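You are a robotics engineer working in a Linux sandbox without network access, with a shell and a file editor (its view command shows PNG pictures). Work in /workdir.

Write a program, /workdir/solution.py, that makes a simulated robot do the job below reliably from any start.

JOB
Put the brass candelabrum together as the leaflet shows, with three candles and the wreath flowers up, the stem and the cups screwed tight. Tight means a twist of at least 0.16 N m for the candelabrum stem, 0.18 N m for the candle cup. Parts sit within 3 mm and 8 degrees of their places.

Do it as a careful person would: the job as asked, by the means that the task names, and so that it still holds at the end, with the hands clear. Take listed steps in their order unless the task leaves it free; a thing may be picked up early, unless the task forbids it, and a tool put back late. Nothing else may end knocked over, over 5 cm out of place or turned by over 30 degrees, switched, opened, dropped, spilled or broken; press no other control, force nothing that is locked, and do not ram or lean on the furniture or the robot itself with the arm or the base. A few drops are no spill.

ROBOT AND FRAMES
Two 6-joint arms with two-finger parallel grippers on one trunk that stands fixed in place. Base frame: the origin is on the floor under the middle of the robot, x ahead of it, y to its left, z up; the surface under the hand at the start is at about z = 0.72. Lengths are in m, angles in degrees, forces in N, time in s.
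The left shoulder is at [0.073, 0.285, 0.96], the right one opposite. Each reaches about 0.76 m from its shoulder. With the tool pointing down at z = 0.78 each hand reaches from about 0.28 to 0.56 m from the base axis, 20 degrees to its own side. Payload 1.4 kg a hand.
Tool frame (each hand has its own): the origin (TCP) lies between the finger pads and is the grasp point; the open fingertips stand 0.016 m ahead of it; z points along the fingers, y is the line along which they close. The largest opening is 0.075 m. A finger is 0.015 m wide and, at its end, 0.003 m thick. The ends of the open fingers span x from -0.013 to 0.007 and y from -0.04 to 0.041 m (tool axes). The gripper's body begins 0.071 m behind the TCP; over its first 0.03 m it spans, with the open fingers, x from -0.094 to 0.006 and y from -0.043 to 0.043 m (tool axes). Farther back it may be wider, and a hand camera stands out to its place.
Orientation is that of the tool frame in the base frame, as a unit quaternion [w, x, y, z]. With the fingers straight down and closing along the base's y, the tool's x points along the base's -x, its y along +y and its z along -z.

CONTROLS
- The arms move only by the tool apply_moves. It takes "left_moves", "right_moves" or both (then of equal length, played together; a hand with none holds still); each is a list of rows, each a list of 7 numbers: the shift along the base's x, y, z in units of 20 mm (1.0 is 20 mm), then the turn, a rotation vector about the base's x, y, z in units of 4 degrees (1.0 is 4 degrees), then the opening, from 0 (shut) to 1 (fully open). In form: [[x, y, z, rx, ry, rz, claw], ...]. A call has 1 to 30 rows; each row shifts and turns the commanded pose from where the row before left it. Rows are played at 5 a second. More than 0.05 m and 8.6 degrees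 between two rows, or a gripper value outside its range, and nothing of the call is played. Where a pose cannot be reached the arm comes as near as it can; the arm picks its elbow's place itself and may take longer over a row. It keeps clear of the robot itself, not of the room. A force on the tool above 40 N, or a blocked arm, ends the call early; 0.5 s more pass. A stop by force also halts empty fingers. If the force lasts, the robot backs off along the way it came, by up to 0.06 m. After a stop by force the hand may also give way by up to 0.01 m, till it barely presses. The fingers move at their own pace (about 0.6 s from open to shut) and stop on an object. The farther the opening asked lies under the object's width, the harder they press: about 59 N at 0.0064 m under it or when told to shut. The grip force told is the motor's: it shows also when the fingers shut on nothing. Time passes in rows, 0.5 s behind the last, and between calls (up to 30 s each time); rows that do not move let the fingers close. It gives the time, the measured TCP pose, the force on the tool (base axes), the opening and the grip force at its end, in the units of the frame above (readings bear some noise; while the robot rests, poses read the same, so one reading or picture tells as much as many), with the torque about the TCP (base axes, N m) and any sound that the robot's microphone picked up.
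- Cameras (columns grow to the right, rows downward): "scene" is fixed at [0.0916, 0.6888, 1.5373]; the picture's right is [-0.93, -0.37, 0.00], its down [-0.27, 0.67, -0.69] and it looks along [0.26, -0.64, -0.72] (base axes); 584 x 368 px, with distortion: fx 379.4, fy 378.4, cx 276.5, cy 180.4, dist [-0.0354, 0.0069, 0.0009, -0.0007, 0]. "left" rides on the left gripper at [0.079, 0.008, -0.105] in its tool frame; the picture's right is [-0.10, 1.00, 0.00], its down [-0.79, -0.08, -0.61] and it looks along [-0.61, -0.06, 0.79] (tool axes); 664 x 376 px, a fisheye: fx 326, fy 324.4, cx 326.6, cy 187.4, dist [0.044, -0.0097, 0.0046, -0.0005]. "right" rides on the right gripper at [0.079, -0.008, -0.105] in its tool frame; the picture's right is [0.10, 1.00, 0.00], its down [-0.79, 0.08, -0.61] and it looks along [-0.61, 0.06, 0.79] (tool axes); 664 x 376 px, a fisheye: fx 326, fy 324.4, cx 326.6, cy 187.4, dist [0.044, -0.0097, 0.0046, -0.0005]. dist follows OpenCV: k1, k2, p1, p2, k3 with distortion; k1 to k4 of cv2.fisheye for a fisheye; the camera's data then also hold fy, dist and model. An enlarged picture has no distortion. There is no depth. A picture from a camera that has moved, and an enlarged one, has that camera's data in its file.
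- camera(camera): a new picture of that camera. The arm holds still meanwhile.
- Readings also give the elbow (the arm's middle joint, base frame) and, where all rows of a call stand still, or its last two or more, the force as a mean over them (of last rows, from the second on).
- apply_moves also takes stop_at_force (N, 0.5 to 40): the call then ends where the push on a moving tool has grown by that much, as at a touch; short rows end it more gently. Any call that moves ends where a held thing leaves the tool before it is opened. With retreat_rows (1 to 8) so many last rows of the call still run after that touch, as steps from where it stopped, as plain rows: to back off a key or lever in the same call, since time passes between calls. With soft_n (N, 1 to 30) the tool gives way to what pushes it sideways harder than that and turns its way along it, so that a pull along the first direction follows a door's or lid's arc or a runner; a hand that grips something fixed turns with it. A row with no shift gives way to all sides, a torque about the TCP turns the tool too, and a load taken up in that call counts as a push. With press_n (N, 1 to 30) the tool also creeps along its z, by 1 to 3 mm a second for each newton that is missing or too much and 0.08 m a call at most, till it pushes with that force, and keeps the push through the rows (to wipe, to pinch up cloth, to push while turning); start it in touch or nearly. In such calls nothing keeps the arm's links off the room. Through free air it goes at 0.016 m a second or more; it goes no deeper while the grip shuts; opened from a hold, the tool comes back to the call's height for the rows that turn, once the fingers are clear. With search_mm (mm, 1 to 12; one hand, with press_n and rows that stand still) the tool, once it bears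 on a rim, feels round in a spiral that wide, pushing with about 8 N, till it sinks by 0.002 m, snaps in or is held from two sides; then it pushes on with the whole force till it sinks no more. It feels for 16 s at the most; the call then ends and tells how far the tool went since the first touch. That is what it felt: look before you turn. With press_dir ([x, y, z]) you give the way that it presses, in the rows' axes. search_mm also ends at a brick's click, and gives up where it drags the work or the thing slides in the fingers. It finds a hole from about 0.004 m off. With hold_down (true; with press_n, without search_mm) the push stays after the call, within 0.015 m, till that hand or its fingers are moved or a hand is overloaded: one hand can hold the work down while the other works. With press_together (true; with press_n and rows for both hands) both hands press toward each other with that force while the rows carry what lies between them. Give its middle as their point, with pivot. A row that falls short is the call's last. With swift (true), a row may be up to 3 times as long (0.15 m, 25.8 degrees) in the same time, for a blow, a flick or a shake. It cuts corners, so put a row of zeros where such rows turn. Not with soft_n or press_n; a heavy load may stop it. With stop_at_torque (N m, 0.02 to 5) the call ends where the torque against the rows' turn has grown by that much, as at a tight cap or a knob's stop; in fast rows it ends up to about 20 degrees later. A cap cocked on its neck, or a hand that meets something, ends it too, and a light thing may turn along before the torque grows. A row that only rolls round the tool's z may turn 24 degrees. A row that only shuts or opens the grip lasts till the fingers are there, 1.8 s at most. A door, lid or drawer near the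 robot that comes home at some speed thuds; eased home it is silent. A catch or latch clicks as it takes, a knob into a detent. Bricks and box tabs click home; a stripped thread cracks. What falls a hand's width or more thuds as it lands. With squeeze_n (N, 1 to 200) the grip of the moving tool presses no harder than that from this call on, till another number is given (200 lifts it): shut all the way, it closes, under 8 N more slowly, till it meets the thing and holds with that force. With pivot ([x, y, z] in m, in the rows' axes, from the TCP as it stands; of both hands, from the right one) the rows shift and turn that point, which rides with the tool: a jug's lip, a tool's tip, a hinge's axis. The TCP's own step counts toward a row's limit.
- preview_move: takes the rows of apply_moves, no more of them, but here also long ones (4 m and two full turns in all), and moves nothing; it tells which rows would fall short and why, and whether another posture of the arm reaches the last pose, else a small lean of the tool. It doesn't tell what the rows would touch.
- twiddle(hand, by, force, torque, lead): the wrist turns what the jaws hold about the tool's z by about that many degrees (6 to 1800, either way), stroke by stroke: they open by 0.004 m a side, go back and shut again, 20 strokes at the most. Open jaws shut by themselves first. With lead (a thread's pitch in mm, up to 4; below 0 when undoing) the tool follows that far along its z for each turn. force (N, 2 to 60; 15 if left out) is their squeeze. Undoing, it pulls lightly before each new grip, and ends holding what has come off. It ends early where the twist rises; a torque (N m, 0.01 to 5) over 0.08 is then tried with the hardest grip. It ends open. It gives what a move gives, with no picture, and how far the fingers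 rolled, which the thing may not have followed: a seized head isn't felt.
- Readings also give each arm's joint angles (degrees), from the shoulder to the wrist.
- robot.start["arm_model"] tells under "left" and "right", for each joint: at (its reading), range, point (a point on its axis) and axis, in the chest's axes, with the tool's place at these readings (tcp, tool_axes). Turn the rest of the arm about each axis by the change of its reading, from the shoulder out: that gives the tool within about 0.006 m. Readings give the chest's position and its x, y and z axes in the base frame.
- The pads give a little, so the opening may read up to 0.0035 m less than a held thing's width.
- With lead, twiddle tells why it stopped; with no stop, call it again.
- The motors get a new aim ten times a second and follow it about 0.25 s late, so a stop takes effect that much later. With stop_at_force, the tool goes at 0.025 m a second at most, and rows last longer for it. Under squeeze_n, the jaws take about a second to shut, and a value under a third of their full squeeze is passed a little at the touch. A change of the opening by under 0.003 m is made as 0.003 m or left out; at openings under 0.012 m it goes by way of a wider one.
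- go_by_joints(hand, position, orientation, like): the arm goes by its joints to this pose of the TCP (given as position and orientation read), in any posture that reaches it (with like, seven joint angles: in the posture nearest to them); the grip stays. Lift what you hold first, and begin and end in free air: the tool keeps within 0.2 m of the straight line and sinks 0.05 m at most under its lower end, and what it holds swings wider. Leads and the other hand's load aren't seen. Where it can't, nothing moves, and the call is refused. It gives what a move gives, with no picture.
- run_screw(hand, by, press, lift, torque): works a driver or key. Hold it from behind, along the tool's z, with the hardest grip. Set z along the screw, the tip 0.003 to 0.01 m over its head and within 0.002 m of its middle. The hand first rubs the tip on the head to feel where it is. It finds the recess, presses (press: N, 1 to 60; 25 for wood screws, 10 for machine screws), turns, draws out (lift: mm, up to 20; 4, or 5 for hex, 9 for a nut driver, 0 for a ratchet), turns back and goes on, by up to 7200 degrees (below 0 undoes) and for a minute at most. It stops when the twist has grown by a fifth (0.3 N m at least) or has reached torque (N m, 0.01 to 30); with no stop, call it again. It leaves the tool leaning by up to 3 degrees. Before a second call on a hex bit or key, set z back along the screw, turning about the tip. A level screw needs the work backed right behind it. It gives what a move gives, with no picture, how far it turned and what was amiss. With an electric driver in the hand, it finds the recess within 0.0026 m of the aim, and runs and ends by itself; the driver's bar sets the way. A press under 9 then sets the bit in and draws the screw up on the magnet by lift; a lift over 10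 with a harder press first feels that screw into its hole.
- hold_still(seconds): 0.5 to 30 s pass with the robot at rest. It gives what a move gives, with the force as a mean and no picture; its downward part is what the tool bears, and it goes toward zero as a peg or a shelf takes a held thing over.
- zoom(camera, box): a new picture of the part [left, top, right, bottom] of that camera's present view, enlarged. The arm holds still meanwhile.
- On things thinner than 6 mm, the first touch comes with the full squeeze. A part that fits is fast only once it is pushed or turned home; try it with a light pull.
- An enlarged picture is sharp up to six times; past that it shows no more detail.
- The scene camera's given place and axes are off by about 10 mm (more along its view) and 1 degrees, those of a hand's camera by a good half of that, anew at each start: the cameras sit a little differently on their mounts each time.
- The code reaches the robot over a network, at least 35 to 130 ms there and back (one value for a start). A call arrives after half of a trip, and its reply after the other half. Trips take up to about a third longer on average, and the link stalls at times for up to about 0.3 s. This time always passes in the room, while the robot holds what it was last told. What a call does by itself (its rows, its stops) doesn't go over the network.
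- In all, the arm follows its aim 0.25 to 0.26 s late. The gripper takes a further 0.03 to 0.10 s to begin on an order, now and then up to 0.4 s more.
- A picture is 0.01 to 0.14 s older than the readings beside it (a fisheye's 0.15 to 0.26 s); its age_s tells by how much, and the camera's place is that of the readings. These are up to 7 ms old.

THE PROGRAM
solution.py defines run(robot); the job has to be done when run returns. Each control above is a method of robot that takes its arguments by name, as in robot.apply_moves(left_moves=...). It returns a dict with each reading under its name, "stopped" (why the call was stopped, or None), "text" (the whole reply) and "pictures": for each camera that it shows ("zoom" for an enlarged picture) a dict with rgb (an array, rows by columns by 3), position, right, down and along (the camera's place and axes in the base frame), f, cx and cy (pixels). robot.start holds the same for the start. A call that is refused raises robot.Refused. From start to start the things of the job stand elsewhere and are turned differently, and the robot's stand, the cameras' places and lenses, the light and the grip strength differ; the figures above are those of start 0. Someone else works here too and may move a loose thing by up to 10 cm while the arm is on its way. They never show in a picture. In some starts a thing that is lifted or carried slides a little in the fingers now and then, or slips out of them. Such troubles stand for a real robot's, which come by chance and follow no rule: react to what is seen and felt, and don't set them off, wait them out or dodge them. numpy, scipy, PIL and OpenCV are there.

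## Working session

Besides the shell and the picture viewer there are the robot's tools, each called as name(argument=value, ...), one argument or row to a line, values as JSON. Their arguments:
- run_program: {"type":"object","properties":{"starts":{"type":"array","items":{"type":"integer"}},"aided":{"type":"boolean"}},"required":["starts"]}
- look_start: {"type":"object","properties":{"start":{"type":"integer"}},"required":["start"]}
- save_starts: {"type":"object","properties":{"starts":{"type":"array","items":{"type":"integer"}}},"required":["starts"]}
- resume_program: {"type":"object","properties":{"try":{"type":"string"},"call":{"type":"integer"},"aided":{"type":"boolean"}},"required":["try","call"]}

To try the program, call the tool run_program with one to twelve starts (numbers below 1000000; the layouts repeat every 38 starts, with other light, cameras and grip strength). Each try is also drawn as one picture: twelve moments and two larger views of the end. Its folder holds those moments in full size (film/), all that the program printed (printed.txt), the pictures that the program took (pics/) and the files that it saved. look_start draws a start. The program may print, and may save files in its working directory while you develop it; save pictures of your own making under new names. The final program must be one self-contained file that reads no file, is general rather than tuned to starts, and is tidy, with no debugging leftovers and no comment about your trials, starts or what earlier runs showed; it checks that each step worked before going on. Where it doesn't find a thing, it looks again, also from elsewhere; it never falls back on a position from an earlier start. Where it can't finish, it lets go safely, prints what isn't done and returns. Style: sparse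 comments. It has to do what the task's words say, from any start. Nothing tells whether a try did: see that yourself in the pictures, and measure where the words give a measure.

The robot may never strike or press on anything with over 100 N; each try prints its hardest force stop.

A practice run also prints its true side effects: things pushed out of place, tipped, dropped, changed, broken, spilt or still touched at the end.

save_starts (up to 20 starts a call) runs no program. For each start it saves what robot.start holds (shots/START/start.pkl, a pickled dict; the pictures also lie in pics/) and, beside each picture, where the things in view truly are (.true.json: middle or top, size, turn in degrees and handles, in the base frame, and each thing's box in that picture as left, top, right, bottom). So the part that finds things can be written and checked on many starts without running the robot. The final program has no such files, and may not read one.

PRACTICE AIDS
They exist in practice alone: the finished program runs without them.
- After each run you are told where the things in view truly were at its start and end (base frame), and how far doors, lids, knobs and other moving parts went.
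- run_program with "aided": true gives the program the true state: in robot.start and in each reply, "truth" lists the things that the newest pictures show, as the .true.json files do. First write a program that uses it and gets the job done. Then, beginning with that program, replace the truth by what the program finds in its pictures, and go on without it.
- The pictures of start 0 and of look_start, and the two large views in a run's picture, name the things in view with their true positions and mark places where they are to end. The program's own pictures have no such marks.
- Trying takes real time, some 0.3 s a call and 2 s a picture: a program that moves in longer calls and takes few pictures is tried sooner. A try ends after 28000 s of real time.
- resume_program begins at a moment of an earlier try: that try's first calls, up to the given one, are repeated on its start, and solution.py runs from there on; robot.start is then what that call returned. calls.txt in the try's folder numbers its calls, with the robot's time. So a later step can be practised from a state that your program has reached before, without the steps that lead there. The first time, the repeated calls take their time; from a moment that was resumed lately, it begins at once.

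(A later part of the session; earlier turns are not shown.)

```bash
cd /workdir && sed -n 1,300p src/g_job.py
```

```text
# ---------------------------------------------------------------- the job

STEPS = [("foot", 0), ("stem", 0), ("wreath", 0), ("cross", 0), ("pan", 1), ("pan", -1), ("pan", 0),
         ("cup", 0), ("cup", 1), ("cup", -1), ("candle", 1), ("candle", -1), ("candle", 0)]
HEIGHTS = {"stem": 0.024, "wreath": 0.006, "cross": 0.097, "pan": 0.117, "cup": 0.12, "candle": 0.134}
THREEFOLD = ("pan", "cup", "candle")
SLIDE = {"stem": 0.008, "wreath": 0.008, "cross": 0.031, "pan": 0.009, "cup": 0.004, "candle": 0.022}
SHORT = {"stem": 0.004, "wreath": 0.004, "cross": 0.0, "pan": 0.002, "cup": 0.004, "candle": 0.0}
KNOBS = {"stem": (0.076, 0.026), "cup": (0.034, 0.0296)}
PITCH = 0.00125
RUN_UP = 900 * DEG
TIGHT = 0.33


def seat(kind, stud):
    """Where a part belongs: in the frame of the foot or, on an outer stud, in that of the cross arm."""
    return X * SPAN * stud + Z * (HEIGHTS[kind] - 0.121 * abs(stud))


def upright(rot):
    return swing(rot[:, 2], Z) @ rot


class Job(Hands):
    def __init__(self, robot):
        super().__init__(robot)
        self.foot = self.site = self.hidden = self.edge = self.wall = None
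        self.mounted, self.done = {}, set()
        self.turned = collections.defaultdict(float)

    # -- the room

    def explore(self):
        """Calibrates the arms and finds the things on the table."""
        for arm in self.arms:
            arm.follow(arm.sweep(PARK))
        arms = {arm.hand: arm for arm in self.arms}
        seen = {arm.hand: survey(arm) for arm in self.arms}
        self.hidden = {hand: own_fingers(views) for hand, views in seen.items()}
        views = seen["left"] + seen["right"]
        points, *doubt = calibrate(arms, views, self.hidden)
        self.fixtures.append(leaflet(points))
        scan = Scan(views, self.hidden, doubt=0.002)
        recalibrate(arms, views, [part for part in scan.parts(COUNTS) if part.kind not in ("wreath", "pan") and not scan.propped(part)], *doubt)
        keep(views, "survey")
        self.take_in(Scan(views, self.hidden))

    def take_in(self, scan):
        known = [part for part in self.parts if part in (self.foot, *self.mounted.values(), *(arm.part for arm in self.arms))]
        self.parts = known + scan.parts({kind: n - sum(part.kind == kind for part in known) for kind, n in COUNTS.items()}, known)
        self.foot = next((part for part in self.parts if part.kind == "foot"), None)
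        self.clutter = scan.clutter(self.parts)
        holders = scan.holders([part for part in self.parts if part not in known])
        self.fixtures += [new for new in holders if distance(np.r_[new.centre[:2], TABLE + 0.004], self.fixtures) > 0]
        if self.edge is None and self.parts:
            edges = scan.near_edge()
            self.edge, self.wall = max(edges), min(edges) + 0.385
            self.fixtures += surroundings(edges, self.parts)
        log("scene", [(part.kind, np.round(part.middle, 3).tolist(), round(angle(part.axis, Z) / DEG)) for part in self.parts], self.edge, self.wall)

    def look_again(self):
        """Looks over the table from new places, and finds the candelabrum and the loose parts anew."""
        views = []
        for arm in self.arms:
            if arm.part:
                self.park(arm)
        for arm in (arm for arm in self.arms if not arm.part):
            self.park(arm.other)
            arm.grip(OPENING)
            for q in np.clip(SURVEY + self.rng.normal(0, 3 * DEG, SURVEY.shape), LOW + 4 * DEG, HIGH - 4 * DEG):
                solids, skin = self.solids(arm), hand_skin(OPENING)
                if clearance(arm, q, solids, skin) > 0.02 and arm.chain.pose(q)[0][2] > TABLE + 0.13 and route(arm, q, solids, skin) is not None:
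                    self.travel(arm, q, rest=2)
                    views.append(arm.look())
            self.park(arm)
        keep(views, "again")
        if len(views) < 4:
            raise Trouble("the hands find no places to look from")
        if self.foot and all(arm.part is not self.foot for arm in self.arms):
            self.find_candelabrum(Scan(views, self.hidden))
        if all(arm.part is None for arm in self.arms):
            self.take_in(Scan(views, self.hidden, [piece for part in self.mounted.values() if part.kind != "wreath" for piece in part.pieces()]))

    def find_candelabrum(self, scan):
        guesses = sorted([*scan.guesses("foot", False), *scan.guesses("wreath", False)], key=lambda pair: -pair[0])
        spins = sorted(YAWS[9:27], key=abs) if self.cross else [0.0]
        others = [part for part in self.mounted.values() if part.kind == "wreath"]
        home, best = self.built(), (0.3, None)
        for p, spin in itertools.product([self.foot.p] + [guess.p for _, guess in guesses[:3]], spins):
            self.stand(np.r_[p[:2], TABLE], np.eye(3), turn(Z * spin) @ upright(home[-1].rot))
            built = self.built()
            score = fit(built, scan.nearest(built[0]), [self.steadiness(0.006, 0.1)], others, 0.008, 7).shares.mean()
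            if score > best[0]:
                best = score, built
            if score > 0.6:
                break
        log("candelabrum", round(best[0], 2), best[1] and (best[1][0].p - home[0].p) * 1e3)
        built = best[1] or home
        self.stand(built[0].p, built[0].rot, built[-1].rot)
        self.site = Part("foot", self.foot.p)
        if best[1] is None:
            raise Lost("the candelabrum is not to be seen")

    # -- the candelabrum

    @property
    def cross(self):
        return self.mounted.get(("cross", 0))

    def base(self, stud):
        return self.cross if stud else self.foot

    def place_of(self, kind, stud=0):
        return self.base(stud).p + self.base(stud).rot @ seat(kind, stud)

    def mouth(self, kind, stud):
        """Where a part first meets its stud or cup."""
        return self.place_of(kind, stud) + self.base(stud).axis * (SLIDE[kind] + SHORT[kind])

    def stand(self, p, rot, cross_rot=None):
        """Notes the pose of the foot and the turn of the cross arm; what is on them follows."""
        self.foot.p, self.foot.rot = p, rot
        for (kind, stud), part in self.mounted.items():
            part.p = self.place_of(kind, stud)
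            part.rot = self.base(stud).rot if kind != "cross" else part.rot if cross_rot is None else cross_rot

    def built(self, without=None):
        """The foot and, once it is on, the cross arm, each as one part with the brass and wax that it bears."""
        shapes = {self.foot: [*SHAPES["foot"]], self.cross: [*SHAPES["cross"]]}
        for (kind, stud), part in self.mounted.items():
            if kind not in ("wreath", "cross") and part is not without:
                shapes[self.base(stud)] += [piece + seat(kind, stud) for piece in SHAPES[kind]]
        return [Part(base.kind, base.p, base.rot, shape) for base, shape in shapes.items() if base]

    def steadiness(self, shift, spin):
        """The covariance of the built parts; the cross arm rocks on the stem until the middle cup is tight."""
        trunk, *crown = self.built()
        spread = spread_of(shift, min(shift, 0.002), 0.005, 1e-3)
        if not crown:
            return spread
        link = np.eye(12)
        link[6:, :6], link[6:9, 3:6] = np.eye(6), -skew(crown[0].middle - trunk.middle)
        return link @ linalg.block_diag(spread, spread_of(4e-4, 3e-4, 0.01 if ("cup", 0) in self.done else 0.035, spin)) @ link.T

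    def close_up(self, arm, part):
        if part.kind == "wreath":
            return arm.zoom(part.middle, SIZES["wreath"] + 0.015)
        return arm.zoom(part.at(min(part.height / 4, 0.02)) + (self.foot.p - part.p) * [0.2, 0.2, 0], max(SIZES[part.kind] + 0.005, 0.06))

    def measure(self, arm, part, stud, views=None, doubt=1.0):
        """Finds the candelabrum and a part near it in close-ups; returns the covariance of their offset."""
        views = views or [self.close_up(hand, part) for hand in self.arms]
        keep(views, part.kind)
        loose = leeway([1e-5 if v.hand == arm.hand else 1.3e-3 for v in views])
        wreath, held = part.kind == "wreath", arm.part is part
        built, seen = self.built(part), part.copy()
        brass = (self.foot, *self.mounted.values(), part)
        others = [other for other in self.parts if other not in brass or other.kind == "wreath"]
        spreads = [spread_of(0.003, 0.003, 0.05, 0.1 if part.kind == "cross" else 1e-3), self.steadiness(0.002 * doubt, 0.05)]
        if wreath:
            match = seek(built, views, spreads[1:], others, loose)
            for v in views:
                v.p, v.rot = v.fitted
            flowers = fit_flowers(seen, views, spread_of(0.004, 0.002, 0.04, 1) if held else spread_of(0.005, 0.001, 0.01, 1))
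            shares, offset = [flowers / 8, *match.shares], np.zeros((3, 3))
        else:
            if held:
                tool = linalg.block_diag(arm.rot, arm.rot)
                spreads[0] = tool * np.square([3e-3 * doubt, 4e-4, 3e-3 * doubt, 0.015, 0.08, 0.015]) @ tool.T
            match = seek([seen, *built], views, spreads, others, loose, [0, len(built)])
            base, effect = built[abs(stud)], np.zeros((3, len(match.covariance)))
            effect[:, :6] = np.c_[np.eye(3), -skew(seen.p - seen.middle)]
            effect[:, 6 + 6 * abs(stud):][:, :6] = -np.c_[np.eye(3), -skew(seen.p - base.middle)]
            shares, offset = match.shares, effect @ match.covariance @ effect.T
        log("  measure", part.kind, len(views), np.round(shares, 2), round(match.surprise, 1), "sd", np.round(np.sqrt(np.diag(offset)) * 1e3, 1), "hold", np.round((seen.middle - part.middle) @ arm.rot * 1e3, 1), np.round(turn_of(swing(part.axis, seen.axis)) @ arm.rot / DEG, 1), "base", np.round((built[0].at(0.1) - self.foot.at(0.1)) * 1e3, 1), self.cross and np.round(turn_of(self.cross.rot.T @ built[-1].rot) / DEG, 1))
        if max(shares[1:]) < 0.4:
            raise Lost("the candelabrum is not where it was")
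        self.stand(built[0].p, built[0].rot, built[-1].rot)
        if stud:
            self.stand(self.foot.p + built[1].p - self.cross.p, self.foot.rot)
        if shares[0] < 0.35:
            return np.eye(3)
        part.p, part.rot = seen.p, seen.rot
        if held:
            arm.hold = seen.within(*arm.pose)
        return offset

    def second_view(self, arm, part, stud, weak):
        """Sets the other hand's camera to look at a seat, across the direction that is least known."""
        skip = [self.foot, part] + [other for key, other in self.mounted.items() if key[1] == stud or key[0] == "cross"]
        if part.kind == "wreath":
            return self.watch(arm.other, self.place_of("wreath") + FLOWERS, (46, 62), skip[:2])
        points = np.vstack([ring(self.mouth(part.kind, stud) + Z * h, Z, 0.016, 4) for h in (-0.012, 0.004, 0.016)])
        row = (self.cross or part).rot[:, 0] * (part.kind != "stem")
        before = unit(part.p - arm.other.camera()[0])

        def awkward(along):
            same = np.maximum(along @ before, 0) ** 16
            return 3 * (along @ weak) ** 2 + 0.7 * (1 - np.abs(along @ arm.rot[:, 1])) - 1.5 * along[:, 2] + 2 * (along @ row) ** 6 + 2 * same

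        self.watch(arm.other, points, (10, 50), skip, awkward)

    def locate(self, arm, part, stud, within=0.0006):
        """Looks from more and more places, till it is known well enough where a part is against its seat."""
        self.stand(self.site.p, self.site.rot)
        views, weak = [self.close_up(arm, part)], unit(part.p - arm.camera()[0])
        for _ in range(3):
            self.second_view(arm, part, stud, weak)
            views.append(self.close_up(arm.other, part))
            variances, ways = np.linalg.eigh(self.measure(arm, part, stud, views))
            if variances[-1] < within ** 2:
                self.site.p = np.r_[(self.site.p + self.foot.at(0.1 if self.mounted else 0))[:2] / 2, (self.site.p + self.foot.p)[2] / 2]
                break
            weak = ways[:, -1] if variances[-1] < 1 else weak
        if variances[-1] > 0.003 ** 2:
            raise Lost(f"the {part.kind} is not to be seen at its place")

    def sits(self, arm, part, stud):
        """Whether a part that has been let go is seen in its place."""
        if np.trace(self.measure(arm, part, stud)) > 0.001 ** 2:
            self.locate(arm, part, stud, 0.001)
        off = part.p - self.place_of(part.kind, stud)
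        log("  sits", part.kind, off * 1e3, round(angle(part.axis, Z) / DEG, 1))
        return norm(off[:2]) < 0.002 + 0.001 * (part.kind != "wreath") and off[2] < 0.003 and angle(part.axis, self.base(stud).axis) < 7 * DEG

    # -- where to build

    def spots(self, part, radius):
        """Free places on the table, with how free each is."""
        xs, ys = np.arange(self.edge + radius + 0.01, self.wall - radius, 0.01), np.arange(-0.4, 0.4, 0.01)
        grid = np.stack(np.meshgrid(xs, ys, TABLE), -1).reshape(-1, 3)
        solids = self.fixtures + self.clutter + [s for other in self.parts if other is not part for s in solids_of(other)]
        room = np.minimum(distance(grid + Z * 0.004, solids, radius + 0.04), distance(grid + Z * 0.03, solids, radius + 0.04))
        return grid[room > radius], room[room > radius] - radius

    def stud_cost(self, p):
        """How ill places suit a stud: for reach, and for what stands or lies around them."""
        small = [part for part in self.parts if part.kind in THREEFOLD]
        reach = np.array([norm((p - arm.chain.points[0])[..., :2]) for arm in self.arms])
        supplier = int(sum(part.p[1] for part in small) < 0)
        cost = np.maximum(reach.min(0) / 0.04 - 10.5, 0) ** 2 + np.maximum(reach[supplier] / 0.08 - 5.5, 0) ** 2
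        cost += np.maximum(8 - p[..., 0] / 0.04, 0) ** 2 + np.maximum(3 - (self.wall - p[..., 0]) / 0.04, 0) ** 2
        for part in small:
            cost += np.maximum((3.4 if part.kind == "candle" else 2.4) - norm((p - part.middle)[..., :2]) / 0.04, 0) ** 2 / 2
        return cost

    def cross_cost(self, p):
        return sum(self.stud_cost(p[..., None, :] + s * SPAN * heading(YAWS)) for s in (1, -1))

    def set_foot(self):
        """Moves the foot to where both hands can work on it, unless it is there."""
        for _ in range(4):
            spots, free = self.spots(self.foot, SIZES["foot"] + 0.008)
            spots, free = np.vstack([self.foot.p, spots]), np.r_[0.01, free]
            reach = np.max([norm((spots - arm.chain.points[0])[:, :2]) for arm in self.arms], 0)
            cost = 2 * self.stud_cost(spots) + self.cross_cost(spots).min(1) + np.maximum(reach / 0.04 - 11, 0) ** 2 + np.maximum(1 - free / 0.025, 0)
            best = 1 + np.argsort(cost[1:])[:30]
            log("spot", np.round(spots[0], 3), round(cost[0], 1), np.round(spots[best[:1]], 3), cost[best[:1]])
            arm = next((arm for arm in self.arms if arm.part), None)
            if not arm and cost[0] < cost.min() + 1.5:
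                return
            p, rot = spots[best].repeat(12, 0), np.tile(turn(np.outer(YAWS[::3], Z)), (len(best), 1, 1))
            if not arm:
                plan = self.plan(self.foot, p, rot, cost[best].repeat(12))
                if plan is None:
                    return
                if not self.pick(plan.arm, self.foot, plan.hold):
                    continue
                arm = plan.arm
            self.set_down(arm, self.goal_for(arm, p, rot, cost[best].repeat(12), 0.04))
            return self.refine(self.foot, arm.zoom(self.foot.middle, 0.08))
        raise Trouble("the foot could not be picked up")

    # -- fetching

    def goals(self, kind, stud):
        """The poses in which a part may be brought to its seat, their extra costs and the height it comes from."""
        rot = turn(np.outer(YAWS, Z))
        p = np.tile(self.place_of(kind, stud) + Z * SHORT[kind], (len(rot), 1))
        return p, rot, self.cross_cost(self.foot.p) if kind == "cross" else 0.0, 0.135 if kind == "wreath" else 0.02 + SLIDE[kind]

    def goal_for(self, arm, p, rot, extra, rise):
        """The best of the poses for the part as it is held; if there is none, the part is put back."""
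        kind = arm.part.kind
        cost = rate(arm, *tool_for(arm.hold, p, rot), self.solids(arm, other=PARK), hand_skin(GRIPS[kind].release) - [0, 0, 0, 0.002], extra, rise)
        if not np.isfinite(cost.min()):
            self.put_aside(arm)
            raise Trouble(f"the {kind} can't be brought to its place as it is held")
        return Part(kind, p[cost.argmin()], rot[cost.argmin()])

    def rests(self, part, flat, n=500):
        """Random poses of a part at rest on free places of the table, and how cramped each is."""
        spots, free = self.spots(part, SIZES[part.kind] + 0.008)
        if not len(spots):
            raise Trouble(f"there is no room for the {part.kind}")
        at = self.rng.integers(len(spots), size=n)
        rots = turn(np.outer(self.rng.uniform(-np.pi, np.pi, n), Z)) @ (lying(0) if flat else np.eye(3))
        places = spots[at] + flat * (Z * POSES[part.kind, flat][0] - rots[:, :, 2] * part.height / 2)
```

```bash
cd /workdir && sed -n 300,600p src/g_job.py; ls dev
```

```text
        places = spots[at] + flat * (Z * POSES[part.kind, flat][0] - rots[:, :, 2] * part.height / 2)
        return places, rots, 0.5 * np.maximum(1 - free[at] / 0.03, 0) ** 2

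    def put_aside(self, arm):
        """Lays the held part on a free place of the table, or else back where it came from."""
        part, goal, least = arm.part, arm.origin, np.inf
        for flat in (flat for kind, flat in POSES if kind == part.kind != "cross"):
            places, rots, cramped = self.rests(part, flat, 1500)
            cost = rate(arm, *tool_for(arm.hold, places, rots), self.solids(arm, other=PARK), hand_skin(GRIPS[part.kind].opening), cramped)
            if cost.min() < least:
                goal, least = Part(part.kind, places[cost.argmin()], rots[cost.argmin()]), cost.min()
        self.park(arm.other)
        self.withdraw(arm)
        self.set_down(arm, goal)

    def restage(self, part, p, rot, extra, rise, more=()):
        """A plan to lay a part down where it can be gripped so as to bring it to one of the poses."""
        flat = lies(part)
        model = Part(part.kind, Z * (TABLE + flat * POSES[part.kind, flat][0]), lying(0) if flat else np.eye(3))
        tool_p, tool_rot, against = grasps(model)
        usable = np.flatnonzero(np.isfinite(against) & (np.abs(tool_rot[:, 0, 1]) < 0.01) & (tool_rot[:, 1, 1] > (-1.1 if flat else 0)) & (np.abs(tool_rot[:, 2, 1]) < 0.3))
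        skin = hand_skin(GRIPS[part.kind].opening)
        found = []
        for arm, k in itertools.product(self.arms, usable):
            hold, solids = model.within(tool_p[k], tool_rot[k]), self.solids(arm, [part], PARK)
            after = against[k] + rate(arm, *tool_for(hold, p, rot), solids, skin, extra, rise).min()
            if np.isfinite(after):
                places, rots, cramped = self.rests(part, flat)
                wide = skin + [0, 0, 0, 0.003] * (skin[:, 3:] > 0.0025)
                cost = rate(arm, *tool_for(hold, places, rots), [*solids, *more], wide, after + cramped, most=60)
                found += [(cost[j], places[j], rots[j]) for j in np.flatnonzero(np.isfinite(cost))]
        if not found:
            return None
        cost, places, rots = (np.array(a) for a in zip(*sorted(found, key=lambda f: f[0])[:300]))
        if flat:
            part.rot = swing(lying(np.arctan2(part.axis[1], part.axis[0]))[:, 2], part.axis) @ lying(np.arctan2(part.axis[1], part.axis[0]))
        return self.plan(part, places, rots, 1.5 * cost)

    def make_room(self):
        """Moves the small parts that would be hard to get at once the cross arm is on."""
        crown = drum(self.foot.at(0.06), self.foot.at(0.135), SPAN + 0.027)
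        for part in [part for part in self.parts if part.kind in ("pan", "cup") and norm((part.p - self.foot.p)[:2]) < 0.25]:
            if self.grip_cost(part, [crown]) > min(self.grip_cost(part) + 1.5, 9):
                plan = self.restage(part, *self.goals(part.kind, 0), [crown])
                log("room", part.kind, part.p, plan and plan.goal.p)
                if plan and self.pick(plan.arm, part, plan.hold):
                    self.set_down(plan.arm, plan.goal)

    def grip_cost(self, part, more=()):
        p, rot, against = grasps(part)
        skin = hand_skin(GRIPS[part.kind].opening)
        return min(rate(arm, p, rot, [*self.solids(arm, other=PARK), *more], skin, against).min() for arm in self.arms)

    def fetch(self, kind, stud):
        """Picks up a loose part of a kind; returns the arm that holds it."""
        for attempt in range(6):
            goals = self.goals(kind, stud)
            loose = [part for part in self.parts if part.kind == kind and part not in self.mounted.values()]
            loose = [part for part in loose if norm(part.p - self.place_of(kind, stud)) < 0.04] or loose
            if not loose:
                raise Lost(f"no loose {kind} is to be seen")
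            plans = [(plan.cost, True, plan, part) for part in loose if (plan := self.plan(part, *goals))]
            if kind != "cross" and (not plans or attempt == 0 and min(plan[0] for plan in plans) > 2.5):
                plans += [(plan.cost + 0.5, False, plan, part) for part in loose if (plan := self.restage(part, *goals))]
            if not plans:
                raise Trouble(f"neither hand can bring a {kind} to its place")
            _, direct, plan, part = min(plans, key=lambda plan: plan[0])
            log("plan" if direct else "restage", kind, stud, [round(plan[0], 2) for plan in plans], plan.arm.hand, plan.goal.p, plan.goal.axis)
            if self.pick(plan.arm, part, plan.hold):
                if direct:
                    return plan.arm
                self.set_down(plan.arm, plan.goal)
        raise Trouble(f"the {kind} could not be picked up")

    # -- fitting together

    def carry(self, arm, p, **options):
        """Moves the held part, upright, in a straight line."""
        arm.move(*tool_for(arm.hold, p, upright(arm.part.rot)), **options)

    def lay_wreath(self, arm):
        """Centres the held wreath just above the foot."""
        wreath = arm.part
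        self.locate(arm, wreath, 0)
        for attempt in range(16):
            aim = self.place_of("wreath") + Z * SHORT["wreath"]
            self.carry(arm, aim, step=0.004, rest=1)
            if norm((wreath.p - aim)[:2]) < 0.0007 + 5e-5 * attempt and abs(wreath.p[2] - aim[2]) < 0.0025:
                self.measure(arm, wreath, 0)
                log("  wreath", attempt, (wreath.p - self.place_of("wreath")) * 1e3)
                if norm((wreath.p - self.place_of("wreath"))[:2]) < 0.0012:
                    return

    def insert(self, arm, kind, stud):
        """Lowers the held part onto its stud or into its cup again and again; returns whether it went in."""
        part, bias = arm.part, np.zeros(3)
        rocks = kind == "pan" and stud != 0

        def offset():
            seen = np.trace(self.measure(arm, part, stud, doubt=0.4)) < 0.003 ** 2
            return part.p - self.mouth(kind, stud) if seen else np.zeros(3)

        for attempt in range(24):
            if attempt % 6 == 0:
                self.locate(arm, part, stud, 0.0012 if kind == "candle" else 0.0006)
            elif rocks:
                offset()
            aim = self.mouth(kind, stud) - bias
            level = self.cross.p[2] + 0.007 if rocks else aim[2]
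            self.carry(arm, aim + Z * 0.003, step=0.003, rest=1)
            self.carry(arm, np.r_[aim[:2], level - (0.0095 if rocks else 0.006)], step=0.0015, rest=1, free=False)
            off = offset()
            log("  peck", np.round(bias[:2] * 1e3, 1), np.round(off * 1e3, 1), arm.force)
            bias[:2] += np.clip(off[:2], -0.003, 0.003) / min(attempt + 3, 5)
            for _ in range(3):
                if off[2] > -0.0022 or norm(off[:2]) > 0.006:
                    break
                self.carry(arm, np.r_[part.p[:2], level - SLIDE[kind]], step=0.002, rest=1, free=False, push=-2 * Z * (kind != "pan"))
                off = offset()
                log("  down", np.round(off * 1e3, 1), arm.force)
                if off[2] < -max(0.3 * SLIDE[kind], 0.0025) and norm(off[:2]) < 0.005:
                    return True
            self.carry(arm, np.r_[part.p[:2], max(aim[2], level) + 0.007], step=0.004, rest=1)
        return False

    def stroke_for(self, kind, stud, gap):
        """The arm that can turn a part farthest at a time, and the turns of its hand at both ends of the stroke."""
        p = np.tile(self.place_of(kind, stud) + Z * KNOBS[kind][0], (72, 1))
        choices = []
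        for arm in self.arms:
            yaws = np.arange(-180, 180, 5) * DEG - arm.side * arm.chain.solve(p[0], downward(0))[0][0]
            solids = self.solids(arm, [self.mounted[kind, stud]], PARK)
            runs, count = ndimage.label(np.isfinite(rate(arm, p, downward(yaws), solids, hand_skin(gap) + [0, 0, 0, 0.003], rise=0.03)))
            for span in (yaws[runs == k + 1] for k in range(count)):
                trim = max(np.ptp(span) - 190 * DEG, 0) / 2
                choices.append((np.ptp(span), arm, span[-1] - trim, span[0] + trim))
        width, *choice = max(choices, key=lambda choice: choice[0], default=[0])
        if width < 44 * DEG:
            raise Trouble(f"neither hand can turn the {kind}")
        log("screw", kind, stud, choice[0].hand, round(choice[1] / DEG), round(choice[2] / DEG))
        return choice

    def screw(self, kind, stud):
        """Runs a part down its thread with a light grip, then turns it against its stop till it gives no more."""
        key = kind, stud
        height, width = KNOBS[kind]
        gap = width + 0.014
        arm, first, last = self.stroke_for(kind, stud, gap)

        def knob():
            return self.place_of(kind, stud) + Z * (height + max(SHORT[kind] - self.turned[key] / (2 * np.pi) * PITCH, 0))

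        def roll(start, end, step, press=0.0, **options):
            yaws = np.linspace(start, end, int(abs(end - start) / step) + 2)[1:]
            stopped = arm.follow(arm.solve(np.tile(knob(), (len(yaws), 1)), downward(yaws))[0], push=-press * Z, **options)
            middle = (start + end) / 2
            return stopped, middle + wrap(np.arctan2(-arm.rot[1, 0], -arm.rot[0, 0]) - middle)

        def clasp(force):
            arm.grip(0, force)
            arm.wait(2)
            if abs(arm.gap - width) > 0.004:
                del self.mounted[key], self.turned[key]
                raise Lost(f"the {kind} is not on its stud")

        self.park(arm.other)
        arm.grip(gap)
        self.travel(arm, arm.solve(knob() + Z * 0.03, downward(first))[0], rest=2)
        arm.move(knob(), downward(first), step=0.012, rest=1)
        firm, yaw, press = 0, first, 2 if stud else 14
        while firm < (1 if self.turned[key] > RUN_UP else 3):
            if self.turned[key] > 8 * 2 * np.pi:
                del self.mounted[key], self.turned[key]
                raise Trouble(f"the {kind} turns without getting tight")
            clasp(20)
            stopped, end = roll(yaw, last, 7 * DEG, free=False, stop_at_torque=0.1)
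            self.turned[key], yaw = self.turned[key] + yaw - end, end
            log("  stroke", bool(stopped), round(self.turned[key] / DEG), arm.gap, arm.torque, arm.force, np.round((arm.p - knob()) * 1e3, 1))
            for _ in range(4 if stopped else 0):
                if yaw - last < 38 * DEG:
                    arm.grip(gap)
                    _, yaw = roll(yaw, min(first, last + 80 * DEG), 7 * DEG)
                clasp(50)
                roll(yaw, yaw - DEG, 0.3 * DEG, press, free=False)
                stopped, end = roll(yaw - DEG, yaw - 36 * DEG, 1.25 * DEG, press, free=False, stop_at_torque=TIGHT)
                gain, yaw = yaw - end, end
                self.turned[key] += gain
                log("  tighten", bool(stopped), round(gain / DEG, 1), arm.gap, arm.torque, arm.force)
                if not stopped:
                    roll(yaw, yaw, DEG, free=False)
                    break
                if gain < 5 * DEG:
                    firm += 1
                    break
            arm.grip(gap)
            if firm < (1 if self.turned[key] > RUN_UP else 3):
                _, yaw = roll(yaw, first, 7 * DEG)
        self.withdraw(arm)

    def put_on(self, kind, stud):
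        """Brings a part to its seat and lets it go; returns whether it sits."""
        arm = next((arm for arm in self.arms if arm.part), None) or self.fetch(kind, stud)
        part, goals = arm.part, self.goals(kind, stud)
        self.park(arm.other)
        self.bring(arm, self.goal_for(arm, *goals), goals[-1])
        self.carry(arm, self.mouth(kind, stud) + Z * (0 if kind == "wreath" else 0.01), step=0.012, rest=1)
        if kind == "wreath":
            self.lay_wreath(arm)
        elif not self.insert(arm, kind, stud):
            self.put_aside(arm)
            raise Trouble(f"the {kind} does not go on")
        self.let_go(arm)
        part.p, part.rot = np.r_[part.p[:2], self.place_of(kind, stud)[2]], upright(part.rot)
        if kind not in KNOBS and not self.sits(arm, part, stud):
            return False
        self.mounted[kind, stud] = part
        self.stand(self.site.p, self.site.rot)
        return True

    def install(self, kind, stud):
        if kind == "foot":
            self.set_foot()
            self.site = Part(kind, self.foot.p)
            return
        if kind in ("stem", "cross") and (kind, stud) not in self.mounted and not any(arm.part for arm in self.arms):
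            self.make_room()
        if (kind, stud) not in self.mounted and not any(self.put_on(kind, stud) for _ in range(5)):
            raise Trouble(f"the {kind} does not come to sit in its place")
        if kind in KNOBS:
            self.screw(kind, stud)

    # -- the whole

    def recover(self):
        """Gets both hands clear after a setback."""
        for arm in self.arms:
            arm.resync()
            with contextlib.suppress(Lost):
                arm.wait()
            if not arm.part and not arm.opening:
                arm.grip(arm.gap + 0.014)
            if clearance(arm, arm.q, self.solids(arm), hand_skin(arm.gap, arm.hold)) < 0.015:
                self.withdraw(arm)

    def work(self, refused):
        stale = any(sum(part.kind == kind for part in self.parts) < n for kind, n in COUNTS.items())
        for _ in range(len(STEPS) + 12):
            step = next((step for step in STEPS if step not in self.done), None)
            if step is None:
                return
            try:
                if stale:
                    self.look_again()
                stale = False
                if self.foot is None:
                    raise Lost("the foot is not to be seen")
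                self.install(*step)
                self.done.add(step)
                self.setbacks = 0
                log("== done", step)
            except (Trouble, refused) as trouble:
                log("!! setback", step, trouble)
                stale, self.setbacks = True, self.setbacks + 1
                if self.setbacks > 4:
                    raise
                self.recover()

    def finish(self, refused):
        """Puts back what is still held and takes the hands clear."""
        with contextlib.suppress(Trouble, refused):
            self.recover()
        for arm in self.arms:
            with contextlib.suppress(Trouble, refused):
                if arm.part:
                    self.put_aside(arm)
            with contextlib.suppress(Trouble, refused):
                self.park(arm)


def run(robot):
    job = Job(robot)
    try:
        job.explore()
        job.work(robot.Refused)
    except (Trouble, robot.Refused) as trouble:
        print(f"Stopped: {trouble}.")
    job.finish(robot.Refused)
    left = [kind for kind, stud in STEPS if (kind, stud) not in job.done]
    print("Not done: " + ", ".join(left) + "." if left else "The candelabrum is put together.")
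__pycache__
ba.py
ba_007_start1.pkl
ba_007_start5.pkl
build.py
cal_0.1489.pkl
cam.py
devkit.py
dry.py
dryall.sh
e1.py
e10.py
e11.py
e12.py
e13.py
e14.py
e15.py
e16.py
e17.py
e18.py
e19.py
e2.py
e20.py
e21.py
e3.py
e4.py
e5.py
e6.py
e60.py
e61.py
e62.py
e7.py
e8.py
e9.py
ed.py
fit.py
full.py
jkit.py
kin.py
kin0.py
last.py
lay.py
lg.py
lib.py
mv0.py
pba.py
plot.py
plotlay.py
pv.py
shape.py
sheet.py
src_050
st_foot.pkl
st_over.pkl
st_screwed.pkl
st_seated.pkl
st_stands.pkl
st_stem.pkl
sum.py
t1.py
t10.py
t11.py
t12.py
t13.py
t14.py
t2.py
t20.py
t21.py
t22.py
t23.py
t24.py
t25.py
t26.py
t27.py
t28.py
t29.py
t3.py
t30.py
t31.py
t32.py
t33.py
t34.py
t35.py
t4.py
t40.py
t41.py
t42.py
t43.py
t44.py
t45.py
t46.py
t47.py
t48.py
t49.py
t5.py
t6.py
t7.py
t8.py
t9.py
tr.py
xkit.py
ykit.py
```

```bash
cd /workdir && cp -r src dev/src_052 && cat dev/jkit.py dev/full.py dev/build.py dev/ed.py dev/pv.py dev/sum.py; cat dev/dryall.sh
```

```text
import io,time,zlib
def unz(b): return zlib.decompress(b) if b[0]==0x78 else b
class Counted:
    """wraps the robot; snapshots the job before each call"""
    def __init__(s,robot,n=0):
        s.r,s.n,s.start,s.Refused,s.job=robot,n,robot.start,robot.Refused,None
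        s.f=open('states.pkl','wb');s.t=open('truth.pkl','wb');s.wall=[];s.last=time.time()
    def snap(s):
        if s.job is None: return
        pickle.dump((s.n,zlib.compress(freeze(s.job),1)),s.f);s.f.flush()
    def note(s,k,r):
        if 'truth' in r and k in('camera','zoom'): pickle.dump((s.n,[{a:t[a] for a in('name','centre','yaw','tilt')} for t in r['truth'] if t['foot_top_z'][0]>.6 and t['centre'][0]<.75 and abs(t['centre'][1])<.62]),s.t);s.t.flush()
    def __getattr__(s,k):
        def f(**a):
            t0=time.time();s.snap();t=time.time();r=getattr(s.r,k)(**a);s.n+=1;s.wall.append((k,len(a.get('left_moves') or a.get('right_moves') or []),time.time()-t,t0-s.last,r.get('time')));s.last=time.time();s.note(k,r);return r
        return f
def freeze(job):
    class P(pickle.Pickler):
        def persistent_id(s,o):
            if isinstance(o,Counted) or type(o).__name__=='Robot': return ('robot',)
            if isinstance(o,View): return ('none',)
            if o is job.hidden and o is not None:
                if not os.path.exists('hidden.pkl'): pickle.dump(o,open('hidden.pkl','wb'))
                return ('hidden',)
            if isinstance(o,type) and o.__name__ in globals() and globals()[o.__name__] is o: return ('class',o.__name__)
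            if isinstance(o,np.ndarray) and o.ndim==3 and o.dtype==np.uint8: return ('rgb',o.shape)
            if isinstance(o,list):
                for k,v in SHAPES.items():
                    if o is v: return ('shape',k)
    b=io.BytesIO();P(b).dump(job.__dict__);return b.getvalue()
def thaw(run,n,robot,cls=None):
    import glob
    class U(pickle.Unpickler):
        def persistent_load(s,k): return {'robot':lambda:robot,'none':lambda:None,'hidden':lambda:pickle.load(open(f'/workdir/runs/{run}'+'/hidden.pkl','rb')),'class':lambda:globals()[k[1]],'rgb':lambda:np.zeros(k[1],np.uint8),'shape':lambda:SHAPES[k[1]]}[k[0]]()
    with open(f'/workdir/runs/{run}'+'/states.pkl','rb') as f:
        while True:
            try: m,b=pickle.load(f)
            except EOFError: assert n is None;break
            if m==n: break
    job=(cls or Job).__new__(cls or Job);job.__dict__.update(U(io.BytesIO(unz(b))).load())
    if robot is not None: robot.job=job
    if not hasattr(job,'site'):
        job.site=Part('foot',job.foot.p)
        if job.cross: job.cross.rot=job.foot.rot
        job.stand(job.site.p,job.site.rot)
    return job
def tell(job,names):
    seen={}
    for c in('left','right'):
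        for t in job.arms[0].robot.camera(camera=c).get('truth',[]):
            if any(n in t['name'] for n in names) and norm(np.array(t['centre'][:2])-job.foot.p[:2])<.12: seen[t['name'],tuple(t['centre'])]=t
    for t in seen.values(): log('   TRUE',t['name'],t['centre'],'yaw',t['yaw'],'tilt',t['tilt'],t['foot_top_z'])
def run(robot):
    import traceback
    global ROBOT
    ROBOT=Counted(robot,globals().get('CALL',0))
    try: main(ROBOT)
    except Exception: log(''.join(traceback.format_exc().splitlines(True)[-9:]))
    ROBOT.snap();W=ROBOT.wall;pickle.dump(W,open('wall.pkl','wb'));log('wall',{k:(sum(w[0]==k for w in W),round(sum(w[2] for w in W if w[0]==k))) for k in{w[0] for w in W}},'rows',sum(w[1] for w in W),'compute',round(sum(w[3] for w in W)))
_log=log
def log(*w): _log(f'[{ROBOT.n}]' if 'ROBOT' in globals() else '',*w)
def main(robot):
    if globals().get('FROM'): job=thaw(FROM,CALL,robot)
    else: job=Job(robot);robot.job=job
    try:
        if not globals().get('FROM'): job.explore()
        job.work(robot.Refused)
    except (Trouble,robot.Refused) as t: log('STOPPED',t)
    job.finish(robot.Refused)
    log('LEFT',[s for s in STEPS if s not in job.done]);print('LEFT',[s for s in STEPS if s not in job.done])
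import sys,glob
src=''.join(open(f).read() for f in sorted(glob.glob('/workdir/src/*.py')))
if len(sys.argv)>1:
    src+='\n\n'+open('/workdir/dev/devkit.py').read()
    for f in sys.argv[1:]:
        if f!='dev': src+='\n\n'+open(f).read()
open('/workdir/solution.py','w').write(src)
compile(src,'solution.py','exec')
def sub(p,a,b):
    p='/workdir/src/'+p+'.py' if '/' not in p else p
    s=open(p).read();assert s.count(a)==1,(p,s.count(a),a);open(p,'w').write(s.replace(a,b))

def cut(f,a,b,new):
    p=f'/workdir/src/{f}.py';s=open(p).read();assert s.count(a)==1,a;i=s.index(a);j=s.index(b,i);open(p,'w').write(s[:i]+new+s[j:])
exec(open('/workdir/dev/lib.py').read())
import io
exec(open('/workdir/dev/jkit.py').read().split('def tell')[0])
def truths(r):
    out={}
    with open(rundir(r)+'/truth.pkl','rb') as f:
        while True:
            try: n,t=pickle.load(f);out[n]=t
            except EOFError: return out
def rd(r): return f'/workdir/runs/{r}'
rundir=lambda r:glob.glob(f'/workdir/runs/{r}')[0] if 'start' in r else sorted(glob.glob(f'/workdir/runs/{r}*'))[-1]
def states(r,ns):
    out={}
    class U(pickle.Unpickler):
        def persistent_load(s,k): return {'robot':lambda:None,'none':lambda:None,'hidden':lambda:pickle.load(open(rundir(r)+'/hidden.pkl','rb')),'class':lambda:globals()[k[1]],'rgb':lambda:np.zeros(k[1],np.uint8),'shape':lambda:SHAPES[k[1]]}[k[0]]()
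    with open(rundir(r)+'/states.pkl','rb') as f:
        while True:
            try: m,b=pickle.load(f)
            except EOFError: return out
            if ns is None or m in ns:
                job=Job.__new__(Job);job.__dict__.update(U(io.BytesIO(unz(b))).load());out[m]=job
def label(im,t): im=np.ascontiguousarray(im);cv2.putText(im,t,(5,28),0,im.shape[1]/700,(255,0,0),2);return im
def pic(r,n,j):
    import json
    C=[int(l.split()[0]) for l in open(rundir(r)+'/calls.txt') if l.split()[-1]=='zoom'];F=sorted(glob.glob(rundir(r)+'/pics/*_zoom.png'),key=lambda f:int(os.path.basename(f).split('_')[0]));assert len(C)==len(F),(len(C),len(F))
    f=F[C.index(n)];z=json.load(open(f[:-4]+'.json'));z['rgb']=cv2.imread(f)[...,::-1].copy()
    a=min(j.arms,key=lambda a:norm(a.camera()[0]-z['position']));return View(z,a),a
if __name__=='__main__':
    ims=[]
    for a in sys.argv[2:]:
        r,ns=a.split(':');ns=[int(n) for n in ns.split(',')];V=views(r);S=states(r,ns)
        for n in ns:
            for v in [v for v in V if v.call==n]:
                j=S[n];parts=j.built()+[p for p in j.parts if p.kind==v.tag and norm((p.p-j.foot.p)[:2])<.13 and p.p[2]>TABLE+.003 and p not in j.mounted.values()]
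                ims.append(label(overlay(v,parts) if sys.argv[1][-1]=='o' else v.rgb,f'{r[-2:]}:{n} {v.hand}'))
    c=int(sys.argv[1].rstrip('o'));show(ims,c,min(664,1800//c))
import sys,glob,re
for d in sorted(glob.glob(f'/workdir/runs/{sys.argv[1]}*'),key=lambda d:int(d.split('start')[1])):
    L=open(d+'/log.txt').read().splitlines();out=[]
    for l in L:
        m=re.match(r"\[(\d+)\] (== done|!! setback) \('(\w+)', (-?\d)\)(.*)",l)
        if m: out.append(f"{m[3]}{m[4] if m[3] in('pan','cup','candle') else ''}@{m[1]}" if m[2][0]=='=' else f"\n      !![{m[1]}] {m[3]}{m[4]}:{m[5][:70]}")
        elif 'Error' in l or 'File "' in l: out.append('\n'+l)
    print(d.split('/')[-1],' '.join(out),'|',L[-1].split('rows')[-1])
export OMP_NUM_THREADS=1 OPENBLAS_NUM_THREADS=1; cd /workdir
(python3 dev/dry.py q $(seq 0 2 37) > /tmp/d0.txt & python3 dev/dry.py q $(seq 1 2 37) > /tmp/d1.txt; wait); sort -n /tmp/d0.txt /tmp/d1.txt | tr -d "'{}" | cut -c1-260
```

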